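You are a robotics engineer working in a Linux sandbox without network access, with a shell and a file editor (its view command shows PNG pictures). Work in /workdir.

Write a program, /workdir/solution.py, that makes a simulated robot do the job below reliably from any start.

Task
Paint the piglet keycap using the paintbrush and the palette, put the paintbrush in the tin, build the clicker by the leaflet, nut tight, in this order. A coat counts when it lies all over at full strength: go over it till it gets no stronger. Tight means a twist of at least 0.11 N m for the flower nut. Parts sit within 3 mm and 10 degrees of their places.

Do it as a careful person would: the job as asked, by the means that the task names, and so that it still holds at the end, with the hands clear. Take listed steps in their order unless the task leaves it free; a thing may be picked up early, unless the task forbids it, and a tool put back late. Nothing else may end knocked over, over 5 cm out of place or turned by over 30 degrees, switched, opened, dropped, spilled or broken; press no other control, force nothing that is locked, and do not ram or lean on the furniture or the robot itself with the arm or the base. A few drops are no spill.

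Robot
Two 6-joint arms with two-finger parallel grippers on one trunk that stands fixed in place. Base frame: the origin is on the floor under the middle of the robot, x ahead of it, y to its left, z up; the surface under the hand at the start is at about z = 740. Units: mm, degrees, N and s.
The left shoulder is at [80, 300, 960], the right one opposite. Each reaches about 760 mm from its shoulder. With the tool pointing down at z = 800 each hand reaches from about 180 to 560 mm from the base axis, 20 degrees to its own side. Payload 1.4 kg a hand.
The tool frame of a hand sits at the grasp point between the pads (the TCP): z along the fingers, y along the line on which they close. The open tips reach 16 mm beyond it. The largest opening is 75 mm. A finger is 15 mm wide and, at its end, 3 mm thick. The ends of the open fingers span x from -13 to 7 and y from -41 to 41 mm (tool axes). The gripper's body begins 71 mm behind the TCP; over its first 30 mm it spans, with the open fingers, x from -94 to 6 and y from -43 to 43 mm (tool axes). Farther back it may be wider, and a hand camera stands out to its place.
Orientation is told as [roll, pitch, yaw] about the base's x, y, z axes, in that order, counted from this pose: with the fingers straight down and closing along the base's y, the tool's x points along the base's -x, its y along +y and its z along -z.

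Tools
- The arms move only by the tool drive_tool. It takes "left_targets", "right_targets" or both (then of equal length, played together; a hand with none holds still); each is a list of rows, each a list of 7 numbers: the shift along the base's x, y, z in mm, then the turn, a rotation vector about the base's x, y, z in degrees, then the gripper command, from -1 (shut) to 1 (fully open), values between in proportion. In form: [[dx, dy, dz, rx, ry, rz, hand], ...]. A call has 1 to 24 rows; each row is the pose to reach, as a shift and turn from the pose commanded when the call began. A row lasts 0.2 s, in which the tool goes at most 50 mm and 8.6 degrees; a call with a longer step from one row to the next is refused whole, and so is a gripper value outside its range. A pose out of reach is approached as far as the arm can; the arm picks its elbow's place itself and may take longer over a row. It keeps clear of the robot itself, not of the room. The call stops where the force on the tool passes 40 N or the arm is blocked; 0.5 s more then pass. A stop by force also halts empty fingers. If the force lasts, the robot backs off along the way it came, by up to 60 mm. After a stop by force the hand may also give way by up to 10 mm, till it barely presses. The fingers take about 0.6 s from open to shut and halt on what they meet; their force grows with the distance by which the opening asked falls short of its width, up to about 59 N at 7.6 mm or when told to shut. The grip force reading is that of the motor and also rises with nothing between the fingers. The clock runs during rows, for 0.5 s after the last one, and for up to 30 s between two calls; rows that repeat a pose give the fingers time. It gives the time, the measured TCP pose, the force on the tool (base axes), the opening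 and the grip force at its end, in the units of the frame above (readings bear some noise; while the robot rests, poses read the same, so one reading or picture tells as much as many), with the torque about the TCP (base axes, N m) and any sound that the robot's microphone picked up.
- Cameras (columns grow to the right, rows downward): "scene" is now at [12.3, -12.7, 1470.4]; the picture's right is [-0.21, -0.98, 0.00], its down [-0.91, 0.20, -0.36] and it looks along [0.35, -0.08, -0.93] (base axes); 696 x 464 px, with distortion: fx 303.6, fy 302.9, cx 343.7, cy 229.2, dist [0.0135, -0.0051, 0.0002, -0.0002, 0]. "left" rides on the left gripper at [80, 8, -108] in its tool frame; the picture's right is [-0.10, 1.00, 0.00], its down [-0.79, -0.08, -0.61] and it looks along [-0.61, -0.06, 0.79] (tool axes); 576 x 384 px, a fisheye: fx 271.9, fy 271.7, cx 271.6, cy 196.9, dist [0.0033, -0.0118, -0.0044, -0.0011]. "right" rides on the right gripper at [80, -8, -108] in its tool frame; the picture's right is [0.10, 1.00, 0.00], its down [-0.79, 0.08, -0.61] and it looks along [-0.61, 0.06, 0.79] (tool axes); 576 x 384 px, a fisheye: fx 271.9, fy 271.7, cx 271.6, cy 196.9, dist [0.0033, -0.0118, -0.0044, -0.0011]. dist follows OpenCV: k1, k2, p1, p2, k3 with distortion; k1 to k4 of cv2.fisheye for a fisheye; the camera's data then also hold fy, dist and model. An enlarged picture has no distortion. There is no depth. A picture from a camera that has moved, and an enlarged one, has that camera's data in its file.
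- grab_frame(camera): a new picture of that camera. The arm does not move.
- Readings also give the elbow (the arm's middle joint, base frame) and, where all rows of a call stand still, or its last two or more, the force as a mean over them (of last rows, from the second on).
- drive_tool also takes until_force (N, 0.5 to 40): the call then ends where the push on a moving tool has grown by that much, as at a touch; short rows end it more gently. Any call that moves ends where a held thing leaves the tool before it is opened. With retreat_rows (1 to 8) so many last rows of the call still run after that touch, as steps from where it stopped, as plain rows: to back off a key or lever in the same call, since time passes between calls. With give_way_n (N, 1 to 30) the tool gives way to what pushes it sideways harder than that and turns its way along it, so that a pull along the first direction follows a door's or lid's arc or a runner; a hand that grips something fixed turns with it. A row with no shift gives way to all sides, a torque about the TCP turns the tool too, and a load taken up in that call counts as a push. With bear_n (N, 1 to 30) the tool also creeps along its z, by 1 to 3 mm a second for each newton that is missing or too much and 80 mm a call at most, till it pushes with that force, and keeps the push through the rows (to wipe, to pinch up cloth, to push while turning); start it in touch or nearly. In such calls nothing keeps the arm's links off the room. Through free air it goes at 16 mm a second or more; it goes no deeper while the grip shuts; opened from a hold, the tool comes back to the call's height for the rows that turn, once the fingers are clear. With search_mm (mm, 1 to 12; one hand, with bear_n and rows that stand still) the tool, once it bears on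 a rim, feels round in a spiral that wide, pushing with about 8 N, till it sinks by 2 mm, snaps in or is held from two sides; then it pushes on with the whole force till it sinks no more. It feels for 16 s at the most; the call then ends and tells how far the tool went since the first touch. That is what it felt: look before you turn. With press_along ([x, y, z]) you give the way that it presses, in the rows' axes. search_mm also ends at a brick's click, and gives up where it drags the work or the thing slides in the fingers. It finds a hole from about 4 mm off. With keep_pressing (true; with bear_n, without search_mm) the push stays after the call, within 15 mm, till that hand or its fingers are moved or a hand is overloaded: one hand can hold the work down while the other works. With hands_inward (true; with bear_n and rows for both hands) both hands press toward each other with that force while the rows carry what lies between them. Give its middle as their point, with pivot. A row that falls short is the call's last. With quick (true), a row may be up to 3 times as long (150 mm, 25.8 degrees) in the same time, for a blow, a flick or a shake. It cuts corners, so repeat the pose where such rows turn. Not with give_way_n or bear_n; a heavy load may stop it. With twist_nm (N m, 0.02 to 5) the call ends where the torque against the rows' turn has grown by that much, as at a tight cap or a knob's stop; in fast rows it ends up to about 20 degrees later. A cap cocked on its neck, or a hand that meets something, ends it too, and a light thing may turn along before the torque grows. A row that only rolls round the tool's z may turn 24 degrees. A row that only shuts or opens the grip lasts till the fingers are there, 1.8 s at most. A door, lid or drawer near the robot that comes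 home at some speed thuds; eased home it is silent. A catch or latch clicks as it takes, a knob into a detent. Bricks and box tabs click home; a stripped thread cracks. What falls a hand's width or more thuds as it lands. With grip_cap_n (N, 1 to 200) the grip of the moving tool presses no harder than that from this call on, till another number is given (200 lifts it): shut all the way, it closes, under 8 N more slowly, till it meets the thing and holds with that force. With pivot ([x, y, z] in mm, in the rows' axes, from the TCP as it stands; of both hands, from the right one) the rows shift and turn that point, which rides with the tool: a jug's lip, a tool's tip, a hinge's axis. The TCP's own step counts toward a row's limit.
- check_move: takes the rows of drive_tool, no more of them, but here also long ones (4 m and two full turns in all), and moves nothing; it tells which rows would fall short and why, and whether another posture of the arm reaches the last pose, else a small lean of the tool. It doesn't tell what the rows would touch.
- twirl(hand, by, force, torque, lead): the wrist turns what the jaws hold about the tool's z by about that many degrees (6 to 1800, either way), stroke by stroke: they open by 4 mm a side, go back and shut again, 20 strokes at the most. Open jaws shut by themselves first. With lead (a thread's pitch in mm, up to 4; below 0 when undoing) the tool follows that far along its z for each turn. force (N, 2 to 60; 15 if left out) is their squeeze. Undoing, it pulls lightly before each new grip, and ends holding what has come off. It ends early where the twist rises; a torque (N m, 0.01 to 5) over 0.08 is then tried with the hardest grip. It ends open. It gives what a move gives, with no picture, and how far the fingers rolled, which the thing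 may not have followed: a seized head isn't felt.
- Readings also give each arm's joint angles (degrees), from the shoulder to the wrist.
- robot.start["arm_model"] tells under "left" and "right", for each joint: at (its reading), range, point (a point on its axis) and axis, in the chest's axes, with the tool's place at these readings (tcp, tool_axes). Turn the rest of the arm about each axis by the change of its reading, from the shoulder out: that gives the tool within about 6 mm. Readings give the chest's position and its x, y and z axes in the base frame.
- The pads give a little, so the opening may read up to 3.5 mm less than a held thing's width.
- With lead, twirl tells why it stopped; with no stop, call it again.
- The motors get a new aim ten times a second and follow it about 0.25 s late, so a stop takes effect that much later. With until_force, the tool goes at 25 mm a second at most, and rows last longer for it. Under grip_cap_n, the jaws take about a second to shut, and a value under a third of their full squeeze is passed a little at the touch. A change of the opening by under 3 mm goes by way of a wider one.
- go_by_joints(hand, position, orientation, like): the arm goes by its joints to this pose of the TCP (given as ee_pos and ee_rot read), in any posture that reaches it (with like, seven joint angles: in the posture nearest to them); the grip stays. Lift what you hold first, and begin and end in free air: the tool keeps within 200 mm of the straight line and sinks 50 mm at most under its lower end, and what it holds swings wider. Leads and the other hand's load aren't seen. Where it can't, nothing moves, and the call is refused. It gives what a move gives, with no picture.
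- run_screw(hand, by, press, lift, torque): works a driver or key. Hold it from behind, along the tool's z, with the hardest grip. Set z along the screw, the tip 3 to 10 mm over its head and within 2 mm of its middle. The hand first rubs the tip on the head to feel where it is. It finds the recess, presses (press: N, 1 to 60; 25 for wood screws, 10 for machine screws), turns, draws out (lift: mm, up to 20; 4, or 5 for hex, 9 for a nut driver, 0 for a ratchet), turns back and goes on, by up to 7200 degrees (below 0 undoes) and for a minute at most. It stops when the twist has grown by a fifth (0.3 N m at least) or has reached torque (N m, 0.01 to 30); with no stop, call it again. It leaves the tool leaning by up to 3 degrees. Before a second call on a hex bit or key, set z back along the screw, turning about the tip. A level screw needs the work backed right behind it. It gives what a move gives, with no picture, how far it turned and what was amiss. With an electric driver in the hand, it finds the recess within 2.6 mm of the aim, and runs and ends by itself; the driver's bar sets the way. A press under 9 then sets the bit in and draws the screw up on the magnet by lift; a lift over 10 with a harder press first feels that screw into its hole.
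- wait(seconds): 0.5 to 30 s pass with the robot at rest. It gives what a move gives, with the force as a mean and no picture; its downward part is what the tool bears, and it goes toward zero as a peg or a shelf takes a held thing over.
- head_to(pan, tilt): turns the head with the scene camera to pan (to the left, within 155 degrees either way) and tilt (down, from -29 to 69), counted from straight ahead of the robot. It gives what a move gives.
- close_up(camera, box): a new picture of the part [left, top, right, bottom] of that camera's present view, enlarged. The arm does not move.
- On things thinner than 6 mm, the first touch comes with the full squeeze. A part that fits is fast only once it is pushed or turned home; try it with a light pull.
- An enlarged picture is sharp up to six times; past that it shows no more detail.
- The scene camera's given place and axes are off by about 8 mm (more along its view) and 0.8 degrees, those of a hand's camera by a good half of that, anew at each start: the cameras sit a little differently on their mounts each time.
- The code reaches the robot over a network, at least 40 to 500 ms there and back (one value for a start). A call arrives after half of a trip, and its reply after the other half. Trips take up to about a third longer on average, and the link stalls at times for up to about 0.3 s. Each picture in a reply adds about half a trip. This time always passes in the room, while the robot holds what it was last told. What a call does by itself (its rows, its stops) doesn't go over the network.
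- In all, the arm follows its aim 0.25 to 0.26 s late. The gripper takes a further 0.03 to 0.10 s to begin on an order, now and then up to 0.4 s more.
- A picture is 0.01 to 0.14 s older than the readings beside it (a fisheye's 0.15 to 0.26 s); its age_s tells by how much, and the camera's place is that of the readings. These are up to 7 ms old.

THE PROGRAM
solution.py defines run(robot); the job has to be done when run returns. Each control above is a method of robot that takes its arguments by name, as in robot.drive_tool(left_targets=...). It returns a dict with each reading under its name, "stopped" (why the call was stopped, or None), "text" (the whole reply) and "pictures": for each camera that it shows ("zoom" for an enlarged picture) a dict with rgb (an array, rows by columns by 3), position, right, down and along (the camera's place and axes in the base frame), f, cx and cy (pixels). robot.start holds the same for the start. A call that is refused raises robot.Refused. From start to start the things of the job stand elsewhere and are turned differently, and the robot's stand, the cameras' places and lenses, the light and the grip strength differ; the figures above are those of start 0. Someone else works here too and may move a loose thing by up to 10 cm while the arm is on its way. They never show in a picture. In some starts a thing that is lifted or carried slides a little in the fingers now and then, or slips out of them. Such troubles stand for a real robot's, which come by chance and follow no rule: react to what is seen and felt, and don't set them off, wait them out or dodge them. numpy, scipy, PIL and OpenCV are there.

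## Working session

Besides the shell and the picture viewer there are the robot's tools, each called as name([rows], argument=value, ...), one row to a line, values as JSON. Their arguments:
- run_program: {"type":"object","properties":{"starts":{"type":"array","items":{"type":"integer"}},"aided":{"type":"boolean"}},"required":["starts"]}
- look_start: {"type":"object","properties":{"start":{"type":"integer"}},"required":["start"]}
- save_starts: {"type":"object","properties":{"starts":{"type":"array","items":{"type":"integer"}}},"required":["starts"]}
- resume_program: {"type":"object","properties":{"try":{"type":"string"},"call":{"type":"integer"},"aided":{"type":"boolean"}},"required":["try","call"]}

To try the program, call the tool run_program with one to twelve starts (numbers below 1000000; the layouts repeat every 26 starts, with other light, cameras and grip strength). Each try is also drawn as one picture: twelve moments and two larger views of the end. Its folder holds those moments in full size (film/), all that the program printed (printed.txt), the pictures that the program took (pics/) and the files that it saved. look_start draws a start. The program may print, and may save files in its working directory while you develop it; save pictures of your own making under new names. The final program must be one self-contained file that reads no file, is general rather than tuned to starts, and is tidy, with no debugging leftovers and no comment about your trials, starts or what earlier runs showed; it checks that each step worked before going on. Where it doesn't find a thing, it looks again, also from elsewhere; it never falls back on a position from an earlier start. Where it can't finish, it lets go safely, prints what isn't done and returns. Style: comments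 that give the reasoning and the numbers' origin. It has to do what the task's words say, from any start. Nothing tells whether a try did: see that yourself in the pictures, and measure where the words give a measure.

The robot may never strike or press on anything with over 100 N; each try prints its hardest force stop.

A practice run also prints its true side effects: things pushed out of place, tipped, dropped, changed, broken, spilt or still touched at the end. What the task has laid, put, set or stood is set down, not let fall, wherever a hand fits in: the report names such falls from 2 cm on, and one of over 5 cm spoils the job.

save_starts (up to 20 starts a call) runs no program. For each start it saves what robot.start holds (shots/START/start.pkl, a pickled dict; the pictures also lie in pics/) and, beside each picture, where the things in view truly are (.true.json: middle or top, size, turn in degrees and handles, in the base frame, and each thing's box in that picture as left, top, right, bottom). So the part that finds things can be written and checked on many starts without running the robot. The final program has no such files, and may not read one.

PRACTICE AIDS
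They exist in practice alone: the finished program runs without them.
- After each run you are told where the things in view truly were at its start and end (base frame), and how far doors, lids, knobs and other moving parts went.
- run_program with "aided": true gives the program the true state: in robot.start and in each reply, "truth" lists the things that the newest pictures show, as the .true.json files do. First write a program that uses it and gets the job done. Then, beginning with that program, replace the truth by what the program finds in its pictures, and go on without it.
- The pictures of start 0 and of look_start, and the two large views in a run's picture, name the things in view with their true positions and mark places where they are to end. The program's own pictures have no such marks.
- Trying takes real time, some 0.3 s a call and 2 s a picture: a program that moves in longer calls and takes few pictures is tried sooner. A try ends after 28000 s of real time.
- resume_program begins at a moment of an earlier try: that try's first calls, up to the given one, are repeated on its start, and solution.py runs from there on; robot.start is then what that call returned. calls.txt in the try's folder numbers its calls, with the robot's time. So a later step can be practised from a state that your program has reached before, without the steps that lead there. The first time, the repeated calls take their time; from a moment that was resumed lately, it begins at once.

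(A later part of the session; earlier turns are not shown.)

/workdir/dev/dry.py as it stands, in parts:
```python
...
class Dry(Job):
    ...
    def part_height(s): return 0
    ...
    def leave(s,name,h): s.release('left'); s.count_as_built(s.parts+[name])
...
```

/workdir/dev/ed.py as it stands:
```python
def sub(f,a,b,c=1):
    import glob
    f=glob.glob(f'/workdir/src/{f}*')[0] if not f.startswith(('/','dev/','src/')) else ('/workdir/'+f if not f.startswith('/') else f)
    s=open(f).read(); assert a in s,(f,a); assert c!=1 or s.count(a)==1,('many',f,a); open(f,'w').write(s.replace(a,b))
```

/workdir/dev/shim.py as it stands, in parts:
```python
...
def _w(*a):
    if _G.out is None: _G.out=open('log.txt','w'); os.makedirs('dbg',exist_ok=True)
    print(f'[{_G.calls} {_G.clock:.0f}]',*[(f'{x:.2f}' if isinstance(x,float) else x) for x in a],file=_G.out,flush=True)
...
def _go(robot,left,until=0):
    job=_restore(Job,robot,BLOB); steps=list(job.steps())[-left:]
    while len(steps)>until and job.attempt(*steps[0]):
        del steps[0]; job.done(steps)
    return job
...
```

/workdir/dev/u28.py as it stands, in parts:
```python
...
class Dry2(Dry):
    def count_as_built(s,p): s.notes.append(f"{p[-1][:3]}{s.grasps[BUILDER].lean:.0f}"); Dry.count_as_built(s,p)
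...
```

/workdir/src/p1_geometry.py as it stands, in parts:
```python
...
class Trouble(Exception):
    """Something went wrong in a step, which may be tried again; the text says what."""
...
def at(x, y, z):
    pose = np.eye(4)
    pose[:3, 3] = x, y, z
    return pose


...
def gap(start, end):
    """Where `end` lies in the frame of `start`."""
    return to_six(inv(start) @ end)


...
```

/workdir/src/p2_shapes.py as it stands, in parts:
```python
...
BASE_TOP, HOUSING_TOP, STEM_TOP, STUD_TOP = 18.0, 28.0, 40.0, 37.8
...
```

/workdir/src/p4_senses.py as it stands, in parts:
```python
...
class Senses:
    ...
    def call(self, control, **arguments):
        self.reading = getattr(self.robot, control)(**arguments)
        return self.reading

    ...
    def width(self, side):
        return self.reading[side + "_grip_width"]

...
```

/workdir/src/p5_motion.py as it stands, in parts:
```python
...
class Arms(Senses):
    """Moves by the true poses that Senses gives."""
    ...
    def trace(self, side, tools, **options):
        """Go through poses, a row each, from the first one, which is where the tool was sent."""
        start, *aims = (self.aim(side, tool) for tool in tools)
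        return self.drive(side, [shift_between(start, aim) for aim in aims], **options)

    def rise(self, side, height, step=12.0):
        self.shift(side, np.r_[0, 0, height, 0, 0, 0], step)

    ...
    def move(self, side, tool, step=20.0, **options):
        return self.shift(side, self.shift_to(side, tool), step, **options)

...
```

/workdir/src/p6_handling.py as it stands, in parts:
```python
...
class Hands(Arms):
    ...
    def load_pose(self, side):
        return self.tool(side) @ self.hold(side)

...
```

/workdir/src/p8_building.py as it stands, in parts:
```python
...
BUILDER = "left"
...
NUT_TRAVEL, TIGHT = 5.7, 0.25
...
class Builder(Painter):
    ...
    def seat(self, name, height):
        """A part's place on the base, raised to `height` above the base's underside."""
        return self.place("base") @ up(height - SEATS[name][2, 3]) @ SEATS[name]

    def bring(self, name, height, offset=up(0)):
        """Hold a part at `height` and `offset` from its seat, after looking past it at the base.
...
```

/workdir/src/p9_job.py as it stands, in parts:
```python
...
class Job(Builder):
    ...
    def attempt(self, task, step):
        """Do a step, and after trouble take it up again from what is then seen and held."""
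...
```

```bash
cd /workdir; ls runs/059_start101 | head; sed -n '1120,1145p' runs/059_start101/calls.txt | cut -c1-260; sed -n '1054,1078p' runs/059_start101/log.txt | cut -c1-600; cat dev/build.py
```

```text
calls.txt
dbg
film
film.png
keep_0.pkl
keep_1.pkl
keep_10.pkl
keep_11.pkl
keep_12.pkl
keep_13.pkl
[625 1123] hover hen [-0.34 -0.04 44.93 -0.    0.1  -0.21] 
[625 1123]   truth hen [366.0, -2.0, 791.0] -91.00 1 [784.0, 799.0] | est 
[625 1123]   truth base [366.0, -78.0, 759.0] -90.00 0 [740.0, 778.0] | est [362.24 -78.69 -90.12]
[626 1127]    > drive l 17 [0.1, -0.1, -27.1, 0.0, 0.0, 0.0, -1.0]  => [367.6, -7.7, 799.0] [3.0, -15.4, -92.9] F [0.1, 0.3, 10.2] T [0.14, 0.11, -0.02] w 28.20 57.20 
[626 1127] height [ 1.26  1.43 37.21  0.19 -0.1  -0.16] 
[626 1127] pressed hen False 0 
[627 1128]    > drive l 5 [-0.1, 0.1, 16.0, 0.0, 0.0, 0.0, -1.0]  => [366.9, -9.1, 800.8] [3.1, -15.5, -93.1] F [0.5, -0.7, 0.8] T [-0.02, -0.04, -0.06] w 28.20 57.40 
[628 1130]    > drive l 8 [0.0, 0.0, 25.0, 0.0, 0.0, 0.0, -1.0]  => [365.2, -4.9, 814.5] [2.2, -14.7, -92.8] F [-0.5, 1.3, -0.4] T [0.0, -0.02, -0.03] w 28.20 56.90 
[628 1130] route left 0 15 1.00 
[629 1132]    > drive l 6 [1.0, -1.4, 6.3, -0.6, -0.6, 0.3, -1.0]  => [367.6, -6.9, 826.1] [3.5, -15.9, -92.9] F [-3.8, 3.0, 0.9] T [-0.01, -0.01, -0.03] w 28.20 57.10 
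[630 1132] see left base share 0.59 seen 0.49 chi 22 [ 0.55 -1.77  0.83 -0.62  0.39 -0.47] [0.33 0.2  0.34 0.36 0.19 0.11] #236
[631 1134]    > drive l 3 [-0.7, 1.4, -12.8, 0.6, 0.5, 0.4, -1.0]  => [366.3, -5.7, 813.1] [3.0, -15.5, -92.7] F [-0.5, -0.3, 1.4] T [0.01, 0.01, 0.01] w 28.20 56.90 
[632 1134] in hand left hen 0.76 170 [-0.05  0.06  0.1   0.01 -0.02  0.08] [0.15 0.08 0.12 0.33 0.17 0.36] [ -2.99   0.18 -18.59   0.11  15.46  -0.08] #237
[633 1134] see left base share 0.57 seen 0.52 chi 7 [ 1.23 -0.43 -0.69 -0.19 -0.38  0.14] [0.32 0.22 0.32 0.49 0.2  0.11] #238
[634 1136]    > drive l 7 [1.0, 0.7, -6.5, 0.2, 0.0, 0.2, -1.0]  => [367.2, -6.0, 807.4] [3.1, -15.2, -92.4] F [-0.1, 0.9, -0.6] T [0.01, 0.05, 0.01] w 28.20 56.70 
[635 1138]    > drive l 7 [0.1, 0.7, -0.6, -0.0, 0.1, -0.1, -1.0]  => [367.5, -4.9, 806.5] [3.0, -15.2, -92.3] F [-1.1, 0.9, 0.4] T [0.01, 0.0, 0.01] w 28.20 56.50 
[635 1138] hover hen [-0.1   0.19 44.89  0.03  0.07  0.24] 
[635 1138]   truth hen [367.0, -1.0, 791.0] -90.00 1 [784.0, 799.0] | est 
[635 1138]   truth base [366.0, -78.0, 759.0] -90.00 0 [740.0, 778.0] | est [363.18 -77.48 -89.85]
[636 1141]    > drive l 17 [0.1, -0.1, -35.1, 0.0, 0.0, 0.0, -1.0]  => [366.4, -3.9, 793.7] [2.8, -14.9, -92.2] F [0.6, -0.5, 0.0] T [-0.03, 0.06, -0.01] w 28.20 57.10 stopped in row 11 (left hand): the force on the tool passed its limit at 40 N (the readings are from after the stop); the commanded pose is now the measured one
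[636 1141]    text: left joints allow a turn about the tool's z of: [70.0, -170.0] | heard: snap | stops so far: 1, the hardest at 40 N | stopped in row 11 (left hand): the force on the tool passed its limit at 40 N (the readings are from after the stop); the commanded pose is now the measured one
[636 1141] TROUBLE click the hen on the left arm was stopped: stopped in row 11 (left hand): the force on the tool passed its limit at 40 N (the readings are from after the stop); the commanded pose is now the measured one 
[637 1142]    > drive l 6 [0.0, 0.0, 29.1, 0.0, 0.0, 0.0, -1.0]  => [365.4, -2.7, 817.3] [2.4, -14.5, -92.1] F [0.4, -1.1, -1.1] T [-0.01, -0.02, 0.01] w 28.20 57.30 
[637 1142]    text: left joints allow a turn about the tool's z of: [70.0, -170.0] | heard: pop | stops so far: 1, the hardest at 40 N
[637 1142] STEP click the hen on 
"""python3 dev/build.py [experiment.py [keep.pkl]] | final | dev"""
import sys,glob,re,base64
src=''.join(open(f).read() for f in sorted(glob.glob('/workdir/src/p*.py')))
try: src=src.replace('HEADER\n',open('/workdir/src/header.txt').read())
except FileNotFoundError: pass
a=sys.argv[1:]
if a and a[0]=='final':
    src=''.join(l for l in src.splitlines(True) if not l.rstrip().endswith('#D'))
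else:
    src+=open('/workdir/dev/shim.py').read()
    if a and a[0]=='dev': src+='KEEP_SIGHTS=False\n'
    elif a and a[0]!='full': src+=open(a[0]).read()
    if len(a)>1: src+='\nBLOB=%r\n'%base64.b64encode(open(a[1],'rb').read()).decode()
compile(src,'solution.py','exec')
open('/workdir/solution.py','w').write(src); print(len(src.splitlines()),'lines')
```

```bash
cd /workdir; rm -rf src_bak_0440; cp -r src src_bak_0440; cat > dev/edit22.py <<'EOF'
from ed import sub
sub('p8','''NUT_TRAVEL, TIGHT = 5.7, 0.25
''','''NUT_TRAVEL, TIGHT = 5.7, 0.25
# Where a part is aimed, try after try. A miss is mostly mended by a fresh look; if not, its
# distance from the camera is most likely misjudged, and that is along the base.
AIMS = np.array([(0, 0, 0), (0, 0, 0), (-1, 0, 0), (1, 0, 0), (0, 1, 0), (0, -1, 0), (-2, 0, 0),
                 (2, 0, 0)])
''')
sub('p8','''        tool = self.bring("cover", STEM_TOP + 3)
        for depth in (2, 8):        # the soft arm may stop short of its aim
            self.move(BUILDER, tool(BASE_TOP - depth), 2.5)
            if self.part_height() < BASE_TOP + 4:
                self.leave("cover", BASE_TOP)
                return
        raise Trouble("the cover has caught on the switches")
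''','''        for spot in 1.6 * AIMS:         # its hole takes the stud from about 1.5 mm off
            tool = self.bring("cover", STEM_TOP + 3, at(*spot))
            for depth in (2, 8):        # the soft arm may stop short of its aim
                self.move(BUILDER, tool(BASE_TOP - depth), 2.5)
                if self.part_height() < BASE_TOP + 4:
                    self.leave("cover", BASE_TOP)
                    return
            self.log("cover has caught")  #D
            self.rise(BUILDER, 45, 5.0)
        raise Trouble("the cover catches on the stud or the switches")
''')
sub('p8','''        hover = STEM_TOP + 5
        # The socket takes the stem from 2 mm off. A miss is mostly mended by a fresh look; if
        # not, the cap's distance from the camera is misjudged, which is along the base.
        for count, (x, y) in enumerate([(0, 0), (0, 0), (-3, 0), (3, 0), (0, 2.5), (0, -2.5),
                                        (-6, 0), (6, 0)]):
            tool = self.bring(name, hover, at(x, y, 0))
            # The arm gives way by about 2 mm for each newton.
''','''        hover, drift = STEM_TOP + 5, np.zeros(3)
        for count, spot in enumerate(2.7 * AIMS):       # the socket takes the stem from 2 mm off
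            tool = self.bring(name, hover, at(*(spot - drift)))
            # The arm gives way by about 2 mm for each newton.
''')
sub('p8','''            self.trace(BUILDER, down)
            clicked = "snap" in self.reading["text"]
''','''            stopped = self.trace(BUILDER, down, until_force=30)     # the click itself may stop it
            clicked = "snap" in self.reading["text"]
''')
sub('p8','''                self.count_as_built(self.parts + [name])
            self.trace(BUILDER, back)
''','''                self.count_as_built(self.parts + [name])
            else:       # the soft arm comes down beside its aim, much alike each time
                drift[:2] += 0.6 * (gap(self.seat(name, 0), self.load_pose(BUILDER))[:2] - spot[:2])
            if not stopped:     # a stop has taken the push off already
                self.trace(BUILDER, back)
''')
EOF
cd dev && PYTHONPATH=.:$PYTHONPATH python3 edit22.py; cd ..; grep -n "until_force" src/*; cat dev/shim.py | head -150; ls dev/x*.py | tail -5; grep KEEP runs/059_start101/log.txt runs/059_start102/log.txt
```

```text
src/p8_building.py:315:            stopped = self.trace(BUILDER, down, until_force=30)     # the click itself may stop it

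# ---- dev shim ----
import os, pickle, time, traceback, base64
np.set_printoptions(precision=2, suppress=True, linewidth=220)
_TN={'base':'clicker base','cover':'clicker cover','nut':'flower nut','brush':'paintbrush','tin':'tin','palette':'palette',**{a:a+' keycap' for a in CAPS}}
class _G: out=None; n=0; calls=0; truth={}; clock=0; sights=[]
def _w(*a):
    if _G.out is None: _G.out=open('log.txt','w'); os.makedirs('dbg',exist_ok=True)
    print(f'[{_G.calls} {_G.clock:.0f}]',*[(f'{x:.2f}' if isinstance(x,float) else x) for x in a],file=_G.out,flush=True)
def _draw(fit):
    v=fit.view; im=np.ascontiguousarray(np.clip(v.rgb,0,255).astype(np.uint8)[:,:,::-1])
    if hasattr(fit,'debug'):
        P,E,m=fit.debug
        for u,r in zip(v.project(apply(fit.pose,P)),m):
            cv2.circle(im,(int(u[0]*16),int(u[1]*16)),16,(0,255,0) if abs(r)<1.2 else (255,0,255),-1,cv2.LINE_AA,4)
    return im
def _log(self,*a,fit=None,sight=None,view=None,image=None,truth=None):
    tag=''
    if fit is not None or view is not None or image is not None:
        _w.__call__ if _G.out else _w('start')
        _G.n+=1; tag=f'#{_G.n}'
        im=_draw(fit) if fit is not None else np.clip(view.rgb if view is not None else image,0,255).astype(np.uint8)[:,:,::-1]
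        cv2.imwrite(f'dbg/{_G.n:03d}_'+'_'.join(str(x).replace(' ','') for x in a[:3] if isinstance(x,(str,int)))[:30]+'.jpg',im,[1,93])
        v=fit.view if fit is not None else view
        if v is not None: _G.sights.append(dict(n=_G.n,a=a[:3],view={k:x for k,x in v.__dict__.items() if k!='rgb'},rgb=np.clip(v.rgb,0,255).astype(np.uint8),pose=None if fit is None else fit.pose,cov=None if fit is None else fit.covariance,
            cams={e:self.camera(e) for e in ('left','right','scene')},loads=dict(self.loads),widths={s:self.width(s) for s in SIDE},mounts={s:self.mount(s) for s in SIDE},places={n:self.place(n) for n in self.lifts},truth=dict(_G.truth)))
    _w(*a,tag)
    if truth: _truth(self,*truth)
Senses.log=_log
def _done(job,steps):
    _keep(job,str(len(steps))); _truth(job)
Senses.done=_done
def _go(robot,left,until=0):
    job=_restore(Job,robot,BLOB); steps=list(job.steps())[-left:]
    while len(steps)>until and job.attempt(*steps[0]):
        del steps[0]; job.done(steps)
    return job
class _Robot:
    def __init__(s,robot): s._r=robot; s.start=robot.start; s.Refused=robot.Refused; s._note(robot.start)
    def _note(s,r):
        for t in r.get('truth',[]) or []:
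            if 'centre' in t: _G.truth[t['name']]=t
        if 'clock' in r: _G.clock=r['clock']
    def __getattr__(s,name):
        def f(**k):
            r=getattr(s._r,name)(**k); _G.calls+=1; s._note(r)
            if name not in('grab_frame','close_up'):
                hs=[h for h in SIDE if h+'_targets' in k or k.get('hand')==h]
                opts={a:b for a,b in k.items() if not a.endswith('_targets')}
                for h in hs:
                    rows=k.get(h+'_targets',[[0]])
                    _w('   >',name[:5],h[0],len(rows),np.round(rows[-1],1).tolist(),opts or '','=>',r[h+'_ee_pos'],r[h+'_ee_rot'],'F',r[h+'_force'],'T',r[h+'_ft_torque'],'w',r[h+'_grip_width'],r[h+'_finger_force'],r['stopped'] or '')
                extra=[l for l in r['text'].split('\n') if l and not l.startswith(('clock','left_','right_','chest','head pan'))]
                if extra and (opts or name!='drive_tool' or r['stopped'] or 'reach' in r['text'] or 'sound' in r['text'] or 'hear' in r['text']): _w('   text:',' | '.join(extra)[:600])
            return r
        return f
def _truth(job,*names):
    for n in names or job.lifts:
        t=_G.truth.get(_TN.get(n,n))
        if t: _w('  truth',n,t['centre'],t.get('yaw'),t.get('tilt'),t.get('foot_top_z'),'| est',job.state[n] if n in job.lifts else '')
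def _keep(job,tag):
    d={k:v for k,v in job.__dict__.items() if k not in('robot','reading')}
    def plain(x):
        if isinstance(x,(Estimate,View,Kind,Shape)): return ('@',type(x).__name__,{k:plain(v) for k,v in x.__dict__.items() if k!='rgb'})
        if isinstance(x,dict): return {k:plain(v) for k,v in x.items()}
        if isinstance(x,Grasp): return ('#',tuple(x))
        return x
    d['kinds']={k:v for k,v in d['kinds'].items() if KINDS.get(k) is not v}
    pickle.dump(plain(d),open(f'keep_{tag}.pkl','wb')); _w('KEEP',tag,'call',_G.calls)
def _restore(cls,robot,blob):
    def rich(x):
        if isinstance(x,tuple) and len(x)==3 and isinstance(x[0],str) and x[0]=='@':
            o=object.__new__(globals()[x[1]]); o.__dict__.update({k:rich(v) for k,v in x[2].items()}); return o
        if isinstance(x,dict): return {k:rich(v) for k,v in x.items()}
        if isinstance(x,tuple) and len(x)==2 and isinstance(x[0],str) and x[0]=='#': return Grasp(*x[1])
        return x
    job=object.__new__(cls); job.__dict__.update(rich(pickle.loads(base64.b64decode(blob)))); job.kinds={**KINDS,**job.kinds}
    job.robot=robot; job.reading=robot.start
    if 'left_ee_pos' not in job.reading: job.call('wait',seconds=0.5)
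    return job
_real_run=globals().get('run')
def run(robot):
    r=_Robot(robot); t=time.time()
    try:
        (globals().get('experiment') or _real_run)(r)
    except Exception:
        _w(traceback.format_exc()); print(traceback.format_exc()[-600:])
    finally:
        _w('END real',time.time()-t)
        if KEEP_SIGHTS: pickle.dump(_G.sights,open('sights.pkl','wb'))
KEEP_SIGHTS=True
dev/x8.py
dev/x8b.py
dev/x9.py
dev/x9b.py
dev/xlib.py
runs/059_start101/log.txt:[14 4] KEEP 17 call 14
runs/059_start101/log.txt:[35 33] KEEP 16 call 35
runs/059_start101/log.txt:[53 50] KEEP 15 call 53
runs/059_start101/log.txt:[140 198] KEEP 14 call 140
runs/059_start101/log.txt:[218 336] KEEP 13 call 218
runs/059_start101/log.txt:[291 467] KEEP 12 call 291
runs/059_start101/log.txt:[379 619] KEEP 11 call 379
runs/059_start101/log.txt:[389 634] KEEP 10 call 389
runs/059_start101/log.txt:[396 644] KEEP 9 call 396
runs/059_start101/log.txt:[414 690] KEEP 8 call 414
runs/059_start101/log.txt:[441 732] KEEP 7 call 441
runs/059_start101/log.txt:[472 778] KEEP 6 call 472
runs/059_start101/log.txt:[591 1067] KEEP 5 call 591
runs/059_start101/log.txt:[669 1190] KEEP 4 call 669
runs/059_start101/log.txt:[702 1242] KEEP 3 call 702
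runs/059_start101/log.txt:[745 1338] KEEP 2 call 745
runs/059_start101/log.txt:[770 1381] KEEP 1 call 770
runs/059_start101/log.txt:[772 1388] KEEP 0 call 772
runs/059_start102/log.txt:[14 4] KEEP 17 call 14
runs/059_start102/log.txt:[35 30] KEEP 16 call 35
runs/059_start102/log.txt:[53 50] KEEP 15 call 53
runs/059_start102/log.txt:[139 199] KEEP 14 call 139
runs/059_start102/log.txt:[215 335] KEEP 13 call 215
runs/059_start102/log.txt:[295 476] KEEP 12 call 295
runs/059_start102/log.txt:[368 605] KEEP 11 call 368
runs/059_start102/log.txt:[378 619] KEEP 10 call 378
runs/059_start102/log.txt:[385 630] KEEP 9 call 385
runs/059_start102/log.txt:[403 663] KEEP 8 call 403
runs/059_start102/log.txt:[498 808] KEEP 7 call 498
runs/059_start102/log.txt:[529 857] KEEP 6 call 529
runs/059_start102/log.txt:[643 1127] KEEP 5 call 643
runs/059_start102/log.txt:[670 1174] KEEP 4 call 670
runs/059_start102/log.txt:[717 1276] KEEP 3 call 717
runs/059_start102/log.txt:[752 1332] KEEP 2 call 752
runs/059_start102/log.txt:[786 1384] KEEP 1 call 786
runs/059_start102/log.txt:[788 1391] KEEP 0 call 788
```

```bash
cd /workdir; cat src/p7*
```

```text
# ---------------------------------------------------------------------------------------------
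# Painting. The piglet's top is printed, so its four white walls take the paint. The left hand
# holds the cap up with one wall toward its own camera, which watches the coat grow.
# ---------------------------------------------------------------------------------------------

PAINTER, HOLDER = "right", "left"
# The brush is held like a pen, with its tip in the hand's picture. On its rest the fingers can
# reach round it; on the table they cannot.
PEN_GRASPS = {(PAINTER, Grasp(8.5, BRUSH_RADIUS, tip, 22, 180, 28)): -tip for tip in (-6.5, 0.8)}
WALL = at(-14.5, 0, CAP_HEIGHT / 2) @ ry(-90)       # x up the wall, y along it, z out of it
# The cap's pose, and the brush's roll on its wall, that leave the joints of both arms most room.
EASEL, BRUSH_ROLL = at(324, 65, 880) @ turn((-20, 35, 77)), 83.0
STAND_OFF = np.array([0.0, 0.0, 30.0])              # from here the brush casts no colour
# The coat grows patch by patch, in two rows of four. It is measured as the rise of ln(red/green),
# which goes in small steps up to 0.08 and then leaps to about 0.16 at full strength.
PATCH_XS, PATCH_YS, FULL_COAT = (-3.3, 3.8), (-10.3, -3.5, 3.3, 9.6), 0.1
# The tuft paints what lies within 6 mm of it, and only while it slides: some 140 mm for a patch.
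# Beyond the wall's end it would catch on the way back, so the strokes stay within the wall.
STROKE, STROKE_ENDS = 17.0, {-1: -10.0, 1: 9.0}
TIP = (BRUSH_TIP, 0, BRUSH_RADIUS)
TIN_FLOOR = 4.0


def pointing(tip, heading, dip):
    """The brush with its tip at `tip`, pointing along `heading` and down by `dip`."""
    return at(*tip) @ rz(heading) @ ry(dip) @ at(-BRUSH_TIP, 0, -BRUSH_RADIUS)


def is_wet(view, rgb):
    """Which pixels have the strong pink of the loaded tuft."""
    log = (np.log(rgb + 4) - np.log(TABLE_RGB + 4)) / view.saturation
    return (log[..., 0] - log[..., 1] > 0.45) & (log[..., 2] - log[..., 1] > 0)


class Painter(Hands):

    def __init__(self, robot):
        super().__init__(robot)
        self.bare_walls = set(QUARTERS)     # each by the yaw of the grasp that shows it
        self.bare_tint = None
        self.onlooker = None                # the holding hand's camera while nothing pushes it
        self.brush_sent = None              # the pose that the painting hand was last sent to
        # For each way along the wall, how far ahead of the tuft the soft arm must send the tip.
        self.leads = {1: np.array([6.0, 2.0, -3.0]), -1: np.array([3.0, -3.5, -3.0])}
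        self.dip_height = 3.0               # the tuft meets the pool's floor at about 7

    def dip(self):
        """Move the tuft about in the pink pool.

        A push of 4 N across its tip swings the brush in the fingers. So it goes in steeply,
        presses only just, and is moved the way that the fingers hold it best.
        """
        def pool(height=0.0):
            return at(*apply(self.place("palette"), (POOL_X, 0, height)))

        def tool(height, offset=up(0)):
            return self.carrying(PAINTER, pool(height) @ slant @ offset)

        self.locate("palette")
        ahead = at(-20, 0, 45)      # from here the hand's camera sees the palette
        slant = inv(pool()) @ self.easiest(
            PAINTER, [(abs(steep - 62) / 2 + abs(heading) / 40,
                       pool() @ pointing((0, 0, 0), heading, steep))
                      for steep in (62, 75, 48, 35) for heading in range(-180, 180, 15)],
            ("palette",), ahead)
        self.travel(PAINTER, tool(10, ahead))
        self.confirm(PAINTER, "palette")
        self.look_in_hand(PAINTER)
        for _ in range(3):
            self.settle(PAINTER, tool(20), 2)
            self.move(PAINTER, tool(self.dip_height), 3.0)
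            self.log("dipped at", apply(inv(self.place("palette")) @ self.load_pose(PAINTER), TIP))  #D
            self.trace(PAINTER, [tool(0)] + [tool(2, at(0, y, 0)) for y in (0, 4, 7, 0, -4, -7, 0)])
            self.rise(PAINTER, 50)
            if self.look_at_brush(PAINTER):
                return
            self.dip_height = max(self.dip_height - 1.5, -3)
        raise Trouble("the brush takes no paint")

    def wall(self):
        """The wall that is being painted, in the frame of the holding hand's camera."""
        return self.loads[HOLDER][1] @ rz(self.grasps[HOLDER].yaw) @ WALL

    def brushing(self, tip):
        """The tool's pose that puts the brush's tip at `tip` on the wall.

        The hand is turned as if the brush had not swung in it, since its joints have little room.
        """
        brush = self.onlooker @ self.wall() @ pointing(tip, BRUSH_ROLL, 90)
        tool = brush @ self.grasps[PAINTER].pose()
        return at(*(apply(brush, TIP) - apply(tool @ self.hold(PAINTER), TIP))) @ tool

    def brush_along(self, path):
        tools = [self.brush_sent] + [self.brushing(tip) for tip in path]
        self.trace(PAINTER, tools)
        self.brush_sent = tools[-1]

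    def tints(self):
        """ln(red/green) of the wall's patches."""
        view = self.look_in_hand(HOLDER)
        rgb, points = view.plan(self.wall() @ up(COAT), (7, 14), 0.2)
        tint = np.log((rgb[..., 0] * view.table[0] / TABLE_RGB[0] + 1)
                      / (rgb[..., 1] * view.table[1] / TABLE_RGB[1] + 1))
        return np.array([[tint[(np.abs(points[..., :2] - (x, y)) < 1).all(-1)].mean()
                          for y in PATCH_YS] for x in PATCH_XS])

    def find_tuft(self):
        """Where the tuft bears on the wall, or None if there is no paint on it."""
        view = self.picture(HOLDER, apply(self.loads[HOLDER][1], KINDS["piglet"].corners()), 14)
        rgb, points = view.plan(self.wall(), (24, 22), 0.25)
        # Farther up lies the cap's top with the pink snout.
        wet = (is_wet(view, rgb) & (points[..., 0] < 12)).astype(np.uint8)
        patches = cv2.connectedComponents(cv2.morphologyEx(wet, cv2.MORPH_OPEN, np.ones((7, 7))))[1]
        sizes = np.bincount(patches.ravel(), minlength=2)[1:]
        self.log("tuft", sizes.max(), image=np.where((patches == sizes.argmax() + 1)[..., None], rgb * (0.6, 1, 0.6), rgb)[::-1])  #D
        if sizes.max() < 300:       # 20 square mm
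            return None
        # The camera sees the tuft from behind, and its end is bent over by 1.5 mm.
        tuft = points[patches == sizes.argmax() + 1]
        end = tuft[:, 0].max()
        return np.array([end + 1.5, np.median(tuft[tuft[:, 0] > end - 3, 1])])

    def scrub(self, x, y, lag=6):
        """Stroke to and fro along the wall, each stroke ending outward at (x, y).

        The errors of both arms add up to some mm, and through the joints' play they differ
        between the two ways. So each way has its lead, which is corrected by where the tuft is
        seen at the end. Gives how far off it was.
        """
        way = int(np.sign(y))
        end = (x, y, 0) + self.leads[way]
        middle, back = (end - (0, way * STROKE * share, 0) for share in (0.5, 1))
        self.brush_along([middle + (0, 0, z) for z in (16, 7, 0)] + [end, end]
                         + 3 * [middle, back, back, middle, end, end])
        tip = apply(inv(self.camera(HOLDER) @ self.wall()) @ self.load_pose(PAINTER), TIP)
        tuft = self.find_tuft()
        self.brush_along([end + (0, 0, 15), STAND_OFF, STAND_OFF])
        self.log("scrub", x, y, "cmd", end, "tip", tip, "tuft", tuft)  #D
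        miss = np.r_[np.clip((x, y) - (tip[:2] if tuft is None else tuft), -8, 8), 0]
        if tuft is None or abs(tuft[1]) > 14:       # beyond the end, it seems higher than it is
            miss[0] = 0
        elif abs(tuft[0]) < 6:
            # In the air the tip trails by up to 3 mm; a lag of 6 mm is a push of 1 to 2 N.
            miss[2] = max(tip[2] - lag, -14) - end[2]
        # Friction holds the tuft back now more, now less, so that is made up for only slowly.
        self.leads[way] += miss * (0.7, 0.35 if way * miss[1] > 0 else 0.6, 0.8)
        self.leads[-way] += miss * (0.2, 0.1, 0.4)
        return norm(miss)

    def take_aim(self):
        """Scrub the wall's middle till the strokes end where they should, either way."""
        misses = []
        for way in 3 * (1, -1):
            misses.append(self.scrub(0, 5 * way))
            if len(misses) > 1 and max(misses[-2:]) < 4:
                break

    def coat_wall(self):
        """Go over the wall, half by half, till neither gets stronger; whether it is then full."""
        coat, idle, way = np.zeros((2, 4)), 0, -1
        for _ in range(30):
            # With the sheen, full patches have 0.8 of the median or more; the others 0.7 at most.
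            share = 0.75 if idle < 5 else 0.7
            thin = coat < max(share * np.median(coat), FULL_COAT)
            if idle > (7 if thin.any() else 1):
                break
            halves = {-1: thin[:, :2], 1: thin[:, 2:]}
            way = way if halves[way].any() and not halves[-way].any() else -way
            lower, upper = halves[way].any(1).astype(int)
            # While nothing grows, the strokes go farther out and press harder.
            self.scrub(2.0 * (upper - lower), STROKE_ENDS[way] + way * min(idle // 2, 2),
                       6 + min(idle, 3))
            seen = self.tints() - self.bare_tint
            idle = 0 if (seen - coat).max() > 0.01 else idle + 1
            coat = np.maximum(coat, seen)
            self.log("coat", *np.round(1000 * seen).astype(int), idle)  #D
        return not thin.any()

    def paint_wall(self):
        self.fetch("piglet", {(HOLDER, Grasp(29, 7, 2, 0, yaw, -15)): 0 for yaw in self.bare_walls})
        self.fetch("brush", PEN_GRASPS)
        self.make_way(HOLDER)
        self.dip()
        yaw = self.grasps[HOLDER].yaw
        self.travel(HOLDER, self.carrying(HOLDER, EASEL @ rz(-yaw)))
        self.look_in_hand(HOLDER)
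        self.onlooker = self.camera(HOLDER)
        self.travel(PAINTER, self.brushing(2 * STAND_OFF))
        self.look_in_hand(PAINTER)
        self.brush_sent = self.brushing(STAND_OFF)
        self.move(PAINTER, self.brush_sent, 8.0)
        if self.bare_tint is None:
            self.bare_tint = self.tints()
        self.take_aim()
        full = self.coat_wall()
        self.brush_along([STAND_OFF * share for share in (1.5, 2, 2.5, 2.5)])
        if not full:
            self.dip_height = max(self.dip_height - 1, -3)
            raise Trouble("the coat has stopped short of full strength")
        self.bare_walls.remove(yaw)
        self.kinds["piglet"] = cap_kind("piglet", set(QUARTERS) - self.bare_walls)

    def make_way(self, side):
        """Keep the cap out of the way between the palette and the wall."""
        if self.tool(side)[1, 3] < 160:
            self.travel(side, at(320, 230, 860) @ DOWN)

    def put_brush_away(self):
        if PAINTER in self.loads or not self.brush_is_in_tin():
            self.lay_brush_in_tin()
            if not self.brush_is_in_tin():
                raise Trouble("the brush is not in the tin")

    def lay_brush_in_tin(self):
        self.fetch("brush", PEN_GRASPS)
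        self.locate("tin")
        self.look_in_hand(PAINTER)
        # The tin is 242 by 62 mm inside, and the round brush may be rolled any way.
        choices = []
        for x, yaw, roll in itertools.product((0, -12, 12), (0, -6, 6, 180, 174, 186),
                                              (0, -15, 15, -30, 30)):
            pose = (self.place("tin") @ at(x, 0, TIN_FLOOR + BRUSH_RADIUS) @ rz(yaw) @ rx(roll)
                    @ up(-BRUSH_RADIUS))
            fingers = apply(self.carrying(PAINTER, pose), np.vstack(finger_solids(26)))
            lift = max(0, TABLE_Z + TIN_FLOOR + 1 - fingers[:, 2].min())
            choices.append((abs(x) / 6 + 3 * (yaw % 180 != 0) + abs(roll) / 5, up(lift) @ pose))
        bed = inv(self.place("tin")) @ self.easiest(PAINTER, choices, ("tin",))
        self.approach(PAINTER, self.carrying(PAINTER, up(40) @ self.place("tin") @ bed))
        self.confirm(PAINTER, "tin")
        self.look_in_hand(PAINTER)
        self.settle(PAINTER, self.carrying(PAINTER, up(22) @ self.place("tin") @ bed), 2)
        self.move(PAINTER, self.carrying(PAINTER, self.place("tin") @ bed), 4.0)
        self.release(PAINTER)

    def brush_is_in_tin(self):
        """Look from the head and, since the robot's slab may hide it from there, from the hand."""
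        self.locate("tin")
        self.park(PAINTER)
        if self.sees_brush_in_tin("scene"):
            return True
        for tool in self.vantages(PAINTER, self.place("tin")[:3, 3], 130)[:2]:
            self.approach(PAINTER, tool)
            if self.sees_brush_in_tin(PAINTER):
                return True
        return False

    def sees_brush_in_tin(self, eye):
        """Whether most of the red handle, 150 mm long, shows within the tin."""
        tin = inv(self.camera(eye)) @ self.place("tin")
        view = self.picture(eye, apply(tin, KINDS["tin"].corners()))
        rgb, _ = view.plan(tin @ up(TIN_FLOOR + BRUSH_RADIUS), (122, 32), 1.0)
        length = np.isin(view.colours(rgb), REDS).any(1).sum()
        self.log("in tin", eye, length, image=rgb)  #D
        return length > 100
```

```bash
cd /workdir; ls -t dev/x*.py | head -5; cat $(ls -t dev/x*.py | head -1); cat > dev/x40.py <<'EOF'
def experiment(robot):
    _go(robot,5,3)
EOF
cat > dev/x41.py <<'EOF'
def experiment(robot):
    _go(robot,8,7)
EOF
python3 dev/build.py dev/x40.py runs/059_start101/keep_5.pkl; cat dev/l.sh
```

```text
dev/x31.py
dev/x30.py
dev/x29.py
dev/x28.py
dev/x27.py

def experiment(robot):
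    job=Job(robot); side='left'
    P=(at(0,0,826),np.array([159,450,32.5]))
    for w in (75,47,20):
        job.open_to(side,w)
        start=job.read(side); res=[]
        for yaw,lean in ((39,31),(-60,15),(-132,-16)):
          line=''
          for x in range(170,270,5):
            R=rz(yaw)@ry(lean)@DOWN
            a=at(x+110,72,800)@R; b=at(x,72,800)@R
            r=robot._r.check_move(left_targets=[[*map(float,shift_between(start,t)),2*w/75-1] for t in (a,b)])
            line+='X' if 'body' in r['text'] else '.'
          res.append(line)
        _w(w,*res)
2454 lines
#!/bin/bash
# l.sh RUN_START(e.g. 043_0) [pattern-to-keep] [width]: log without drive lines
d=$(echo $1 | sed 's/_/_start/'); [ -d /workdir/runs/$d ] || d=$(basename $(ls -d /workdir/runs/$1* | head -1))
grep -v -E '   >|   text|route|  truth|KEEP' /workdir/runs/$d/log.txt | grep -E "${2:-.}" | cut -c1-${3:-170}
```

resume_program(try="059_start101", call=591, aided=true)

```text
start 101: the program ran to its end; ended at 1186 s after 72 calls; force stops 0; side effects: none; picture: runs/060_start101/film.png
truly, at the start (base frame, mm): paintbrush middle [412.0, -391.0, 762.0], turned -2.0 degrees; piglet keycap middle [360.0, -69.0, 747.0], turned -110.0 degrees; palette middle [501.0, -342.0, 745.0], turned -103.0 degrees; tin top [323.0, -372.0, 744.0], turned -81.0 degrees; clicker base middle [433.0, -163.0, 759.0], turned -161.0 degrees; clicker cover middle [516.0, 102.0, 744.0], turned -94.0 degrees; flower nut middle [371.0, 156.0, 747.0], turned 166.0 degrees; hen keycap middle [437.0, 39.0, 747.0], turned 116.0 degrees; cow keycap middle [453.0, -53.0, 747.0], turned -25.0 degrees; panda keycap middle [290.0, -63.0, 747.0], turned 159.0 degrees; fourth switch stem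 middle [399.0, -175.0, 774.0], slid to -0.0 (shut 0.0, open 3.0); brush rest middle [413.0, -396.0, 752.0], turned -92.0 degrees; tin middle [323.0, -372.0, 749.0], turned -81.0 degrees; third switch stem middle [435.0, -162.0, 774.0], slid to -0.0 (shut 0.0, open 3.0); second switch stem middle [471.0, -150.0, 774.0], slid to -0.0 (shut 0.0, open 3.0); first switch stem middle [507.0, -138.0, 774.0], slid to -0.0 (shut 0.0, open 3.0)
truly, at the end (base frame, mm): paintbrush middle [322.0, -371.0, 749.0], turned 8.0 degrees; piglet keycap middle [325.0, 58.0, 747.0], turned 37.0 degrees; palette middle [502.0, -342.0, 745.0], turned -103.0 degrees; tin top [323.0, -372.0, 744.0], turned -81.0 degrees; clicker base middle [367.0, -78.0, 759.0], turned -90.0 degrees; clicker cover middle [367.0, -78.0, 762.0], turned -90.0 degrees; flower nut middle [366.0, -163.0, 774.0], turned 97.0 degrees; hen keycap middle [367.0, 0.0, 781.0], turned -91.0 degrees; cow keycap middle [367.0, -38.0, 781.0], turned -91.0 degrees; panda keycap middle [290.0, -63.0, 747.0], turned 159.0 degrees; second switch stem middle [367.0, -38.0, 774.0], slid to -0.0 (shut 0.0, open 3.0); fourth switch stem middle [366.0, -114.0, 774.0], slid to -0.0 (shut 0.0, open 3.0); tin middle [323.0, -372.0, 749.0], turned -81.0 degrees; brush rest middle [413.0, -393.0, 752.0], turned -92.0 degrees; leaflet middle [670.0, -84.0, 873.0], turned -88.0 degrees
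truly, parts that move: fourth switch stem slides from 0 (shut) to 3 (open) mm: -0 at the start, -0 to -0 on the way, -0 at the end; third switch stem slides from 0 (shut) to 3 (open) mm: -0 at the start, -0 to -0 on the way, -0 at the end; second switch stem slides from 0 (shut) to 3 (open) mm: -0 at the start, -0 to 3 on the way, -0 at the end; first switch stem slides from 0 (shut) to 3 (open) mm: -0 at the start, -0 to 3 on the way, -0 at the end
```

```bash
cd /workdir; grep -A3 "until_force" runs/060_start101/log.txt | cut -c1-330; python3 dev/build.py dev/x41.py runs/059_start102/keep_8.pkl
```

```text
[36 1129]    > drive l 17 [0.2, -0.2, -27.1, 0.0, 0.0, 0.0, -1.0] {'until_force': 30} => [366.0, -3.5, 790.8] [3.1, -14.3, -92.8] F [-1.8, 1.8, 6.5] T [-0.07, 0.19, -0.09] w 28.10 57.00 
[36 1129]    text: left joints allow a turn about the tool's z of: [70.0, -170.0] | heard: snap
[36 1129] height [-1.08 -1.18 30.34  0.06  0.32 -0.1 ] 
[36 1129] pressed hen True 0 
--
[58 1164]    > drive l 17 [0.1, -0.2, -27.0, 0.0, 0.0, 0.0, -1.0] {'until_force': 30} => [366.1, -49.3, 799.4] [3.4, -15.2, -92.9] F [0.2, -1.5, 8.4] T [0.17, 0.09, -0.01] w 28.30 56.60 
[58 1164]    text: left joints allow a turn about the tool's z of: [70.0, -160.0]
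[58 1164] height [ 2.42  0.95 37.12  0.51 -0.36  0.06] 
[58 1164] pressed cow False 0 
--
[69 1182]    > drive l 17 [0.2, -0.2, -35.1, 0.0, 0.0, 0.0, -1.0] {'until_force': 30} => [365.9, -44.3, 792.8] [2.8, -14.8, -92.8] F [0.8, -0.5, 8.1] T [0.2, 0.31, -0.06] w 28.30 56.50 
[69 1182]    text: left joints allow a turn about the tool's z of: [70.0, -160.0] | heard: snap
[69 1182] height [-2.03 -1.19 30.57 -0.15 -0.01 -0.12] 
[69 1182] pressed cow True 0 
2454 lines
```

resume_program(try="059_start102", call=403, aided=true)

```text
start 102: the program ran to its end; ended at 728 s after 42 calls; force stops 0; side effects: none; picture: runs/061_start102/film.png
truly, at the start (base frame, mm): paintbrush middle [456.0, -296.0, 762.0], turned 18.0 degrees; piglet keycap middle [518.0, 20.0, 747.0], turned -109.0 degrees; palette middle [555.0, -361.0, 745.0], turned 87.0 degrees; tin top [360.0, -299.0, 744.0], turned -94.0 degrees; clicker base middle [418.0, -126.0, 759.0], turned 0.0 degrees; clicker cover middle [676.0, 233.0, 744.0], turned -160.0 degrees; flower nut middle [572.0, 336.0, 747.0], turned -76.0 degrees; hen keycap middle [451.0, 178.0, 747.0], turned 170.0 degrees; cow keycap middle [572.0, -26.0, 747.0], turned 168.0 degrees; panda keycap middle [402.0, 242.0, 747.0], turned 90.0 degrees; tin middle [360.0, -299.0, 749.0], turned -94.0 degrees; brush rest middle [458.0, -300.0, 752.0], turned -72.0 degrees; second switch stem middle [378.0, -126.0, 774.0], slid to -0.0 (shut 0.0, open 3.0); third switch stem middle [416.0, -126.0, 774.0], slid to -0.0 (shut 0.0, open 3.0); first switch stem middle [340.0, -127.0, 774.0], slid to -0.0 (shut 0.0, open 3.0); fourth switch stem middle [454.0, -126.0, 774.0], slid to -0.0 (shut 0.0, open 3.0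)
truly, at the end (base frame, mm): paintbrush middle [359.0, -301.0, 749.0], turned -4.0 degrees; piglet keycap middle [358.0, 53.0, 747.0], turned 36.0 degrees; palette middle [555.0, -361.0, 745.0], turned 87.0 degrees; tin top [360.0, -299.0, 744.0], turned -94.0 degrees; clicker base middle [410.0, 13.0, 759.0], turned 44.0 degrees; clicker cover middle [410.0, 13.0, 762.0], turned 44.0 degrees; hen keycap middle [451.0, 178.0, 747.0], turned 170.0 degrees; cow keycap middle [572.0, -26.0, 747.0], turned 168.0 degrees; panda keycap middle [402.0, 242.0, 747.0], turned 90.0 degrees; third switch stem middle [409.0, 12.0, 774.0], slid to -0.0 (shut 0.0, open 3.0); fourth switch stem middle [436.0, 38.0, 774.0], slid to -0.0 (shut 0.0, open 3.0); second switch stem middle [381.0, -15.0, 774.0], slid to -0.0 (shut 0.0, open 3.0); first switch stem middle [354.0, -41.0, 774.0], slid to -0.0 (shut 0.0, open 3.0); tin middle [360.0, -299.0, 749.0], turned -94.0 degrees; leaflet middle [732.0, -85.0, 873.0], turned -90.0 degrees; brush rest middle [457.0, -301.0, 752.0], turned -72.0 degrees
truly, parts that move: second switch stem slides from 0 (shut) to 3 (open) mm: -0 at the start, -0 to -0 on the way, -0 at the end; third switch stem slides from 0 (shut) to 3 (open) mm: -0 at the start, -0 to -0 on the way, -0 at the end; first switch stem slides from 0 (shut) to 3 (open) mm: -0 at the start, -0 to -0 on the way, -0 at the end; fourth switch stem slides from 0 (shut) to 3 (open) mm: -0 at the start, -0 to -0 on the way, -0 at the end
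```

```bash
cd /workdir; grep -A2 "hover\|\] height\|caught" runs/061_start102/log.txt | grep -v "   >" | cut -c1-200
```

```text
[37 722] hover cover [-0.33  0.34 42.92 -0.18  0.03 -0.27] 
[37 722]   truth cover [409.0, 11.0, 788.0] 43.00 0 [782.0, 793.0] | est 
[37 722]   truth base [410.0, 13.0, 759.0] 44.00 0 [740.0, 778.0] | est [397.73  19.13  45.05]
--
[39 725] height [ 0.64  1.95 18.27  0.85  0.24 -0.08] 
[39 725]   truth cover [410.0, 13.0, 763.0] 44.00 0 [758.0, 767.0] | est 
[39 725]   truth base [410.0, 13.0, 759.0] 44.00 0 [740.0, 778.0] | est [397.73  19.13  45.05]
```

```bash
cd /workdir; cat > dev/x42.py <<'EOF'
def _drop(name, nth=1):
    """practice only: let go of `name` after its nth carry, without telling the job"""
    real=Arms.travel; n=[0]
    def travel(self,side,goal):
        real(self,side,goal)
        if side in self.loads and self.loads[side][0]==name:
            n[0]+=1
            if n[0]==nth:
                _w('INJECT drop',name,self.load_pose(side)[:3,3])
                g=2*(self.width(side)+14)/75-1
                self.call('drive_tool',**{side+'_targets':[[0,0,0,0,0,0,g]]*3})
    Arms.travel=travel
def experiment(robot):
    AIMS[0]=(0,3,0)
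    job=_go(robot,8,7)
    AIMS[0]=0
    _drop('nut',1)
    steps=list(job.steps())[-7:]
    while len(steps)>6 and job.attempt(*steps[0]):
        del steps[0]; job.done(steps)
EOF
python3 dev/build.py dev/x42.py runs/059_start102/keep_8.pkl
```

```text
2472 lines
```

resume_program(try="059_start102", call=403, aided=true)

```text
start 102: the program ran to its end; ended at 903 s after 152 calls; force stops 2, the hardest at 40 N; side effects: none; picture: runs/062_start102/film.png
truly, at the start (base frame, mm): paintbrush middle [456.0, -296.0, 762.0], turned 18.0 degrees; piglet keycap middle [518.0, 20.0, 747.0], turned -109.0 degrees; palette middle [555.0, -361.0, 745.0], turned 87.0 degrees; tin top [360.0, -299.0, 744.0], turned -94.0 degrees; clicker base middle [418.0, -126.0, 759.0], turned 0.0 degrees; clicker cover middle [676.0, 233.0, 744.0], turned -160.0 degrees; flower nut middle [572.0, 336.0, 747.0], turned -76.0 degrees; hen keycap middle [451.0, 178.0, 747.0], turned 170.0 degrees; cow keycap middle [572.0, -26.0, 747.0], turned 168.0 degrees; panda keycap middle [402.0, 242.0, 747.0], turned 90.0 degrees; tin middle [360.0, -299.0, 749.0], turned -94.0 degrees; brush rest middle [458.0, -300.0, 752.0], turned -72.0 degrees; second switch stem middle [378.0, -126.0, 774.0], slid to -0.0 (shut 0.0, open 3.0); third switch stem middle [416.0, -126.0, 774.0], slid to -0.0 (shut 0.0, open 3.0); first switch stem middle [340.0, -127.0, 774.0], slid to -0.0 (shut 0.0, open 3.0); fourth switch stem middle [454.0, -126.0, 774.0], slid to -0.0 (shut 0.0, open 3.0)
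truly, at the end (base frame, mm): paintbrush middle [359.0, -301.0, 749.0], turned -4.0 degrees; piglet keycap middle [358.0, 53.0, 747.0], turned 36.0 degrees; palette middle [555.0, -361.0, 745.0], turned 87.0 degrees; tin top [360.0, -299.0, 744.0], turned -94.0 degrees; clicker base middle [410.0, 13.0, 759.0], turned 43.0 degrees; clicker cover middle [410.0, 12.0, 762.0], turned 43.0 degrees; flower nut middle [472.0, 71.0, 780.0], turned 151.0 degrees; hen keycap middle [451.0, 178.0, 747.0], turned 170.0 degrees; cow keycap middle [572.0, -26.0, 747.0], turned 168.0 degrees; panda keycap middle [402.0, 242.0, 747.0], turned 90.0 degrees; fourth switch stem middle [437.0, 37.0, 774.0], slid to -0.0 (shut 0.0, open 3.0); third switch stem middle [409.0, 11.0, 774.0], slid to -0.0 (shut 0.0, open 3.0); second switch stem middle [381.0, -15.0, 774.0], slid to -0.0 (shut 0.0, open 3.0); first switch stem middle [354.0, -41.0, 774.0], slid to -0.0 (shut 0.0, open 3.0); leaflet middle [732.0, -85.0, 873.0], turned -90.0 degrees; tin middle [360.0, -299.0, 749.0], turned -94.0 degrees
truly, parts that move: second switch stem slides from 0 (shut) to 3 (open) mm: -0 at the start, -0 to -0 on the way, -0 at the end; third switch stem slides from 0 (shut) to 3 (open) mm: -0 at the start, -0 to -0 on the way, -0 at the end; first switch stem slides from 0 (shut) to 3 (open) mm: -0 at the start, -0 to -0 on the way, -0 at the end; fourth switch stem slides from 0 (shut) to 3 (open) mm: -0 at the start, -0 to -0 on the way, -0 at the end
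put the cover on: the left arm was stopped: stopped in row 4 (left hand): the force on the tool passed its limit at 40 N (the readings are from after the stop); the commanded pose is now the measured one
put the cover on: the left arm was stopped: stopped in row 12 (left hand): the force on the tool passed its limit at 40 N (the readings are from after the stop); the commanded pose is now the measured one
put the nut on: the nut slipped out of the left hand
```

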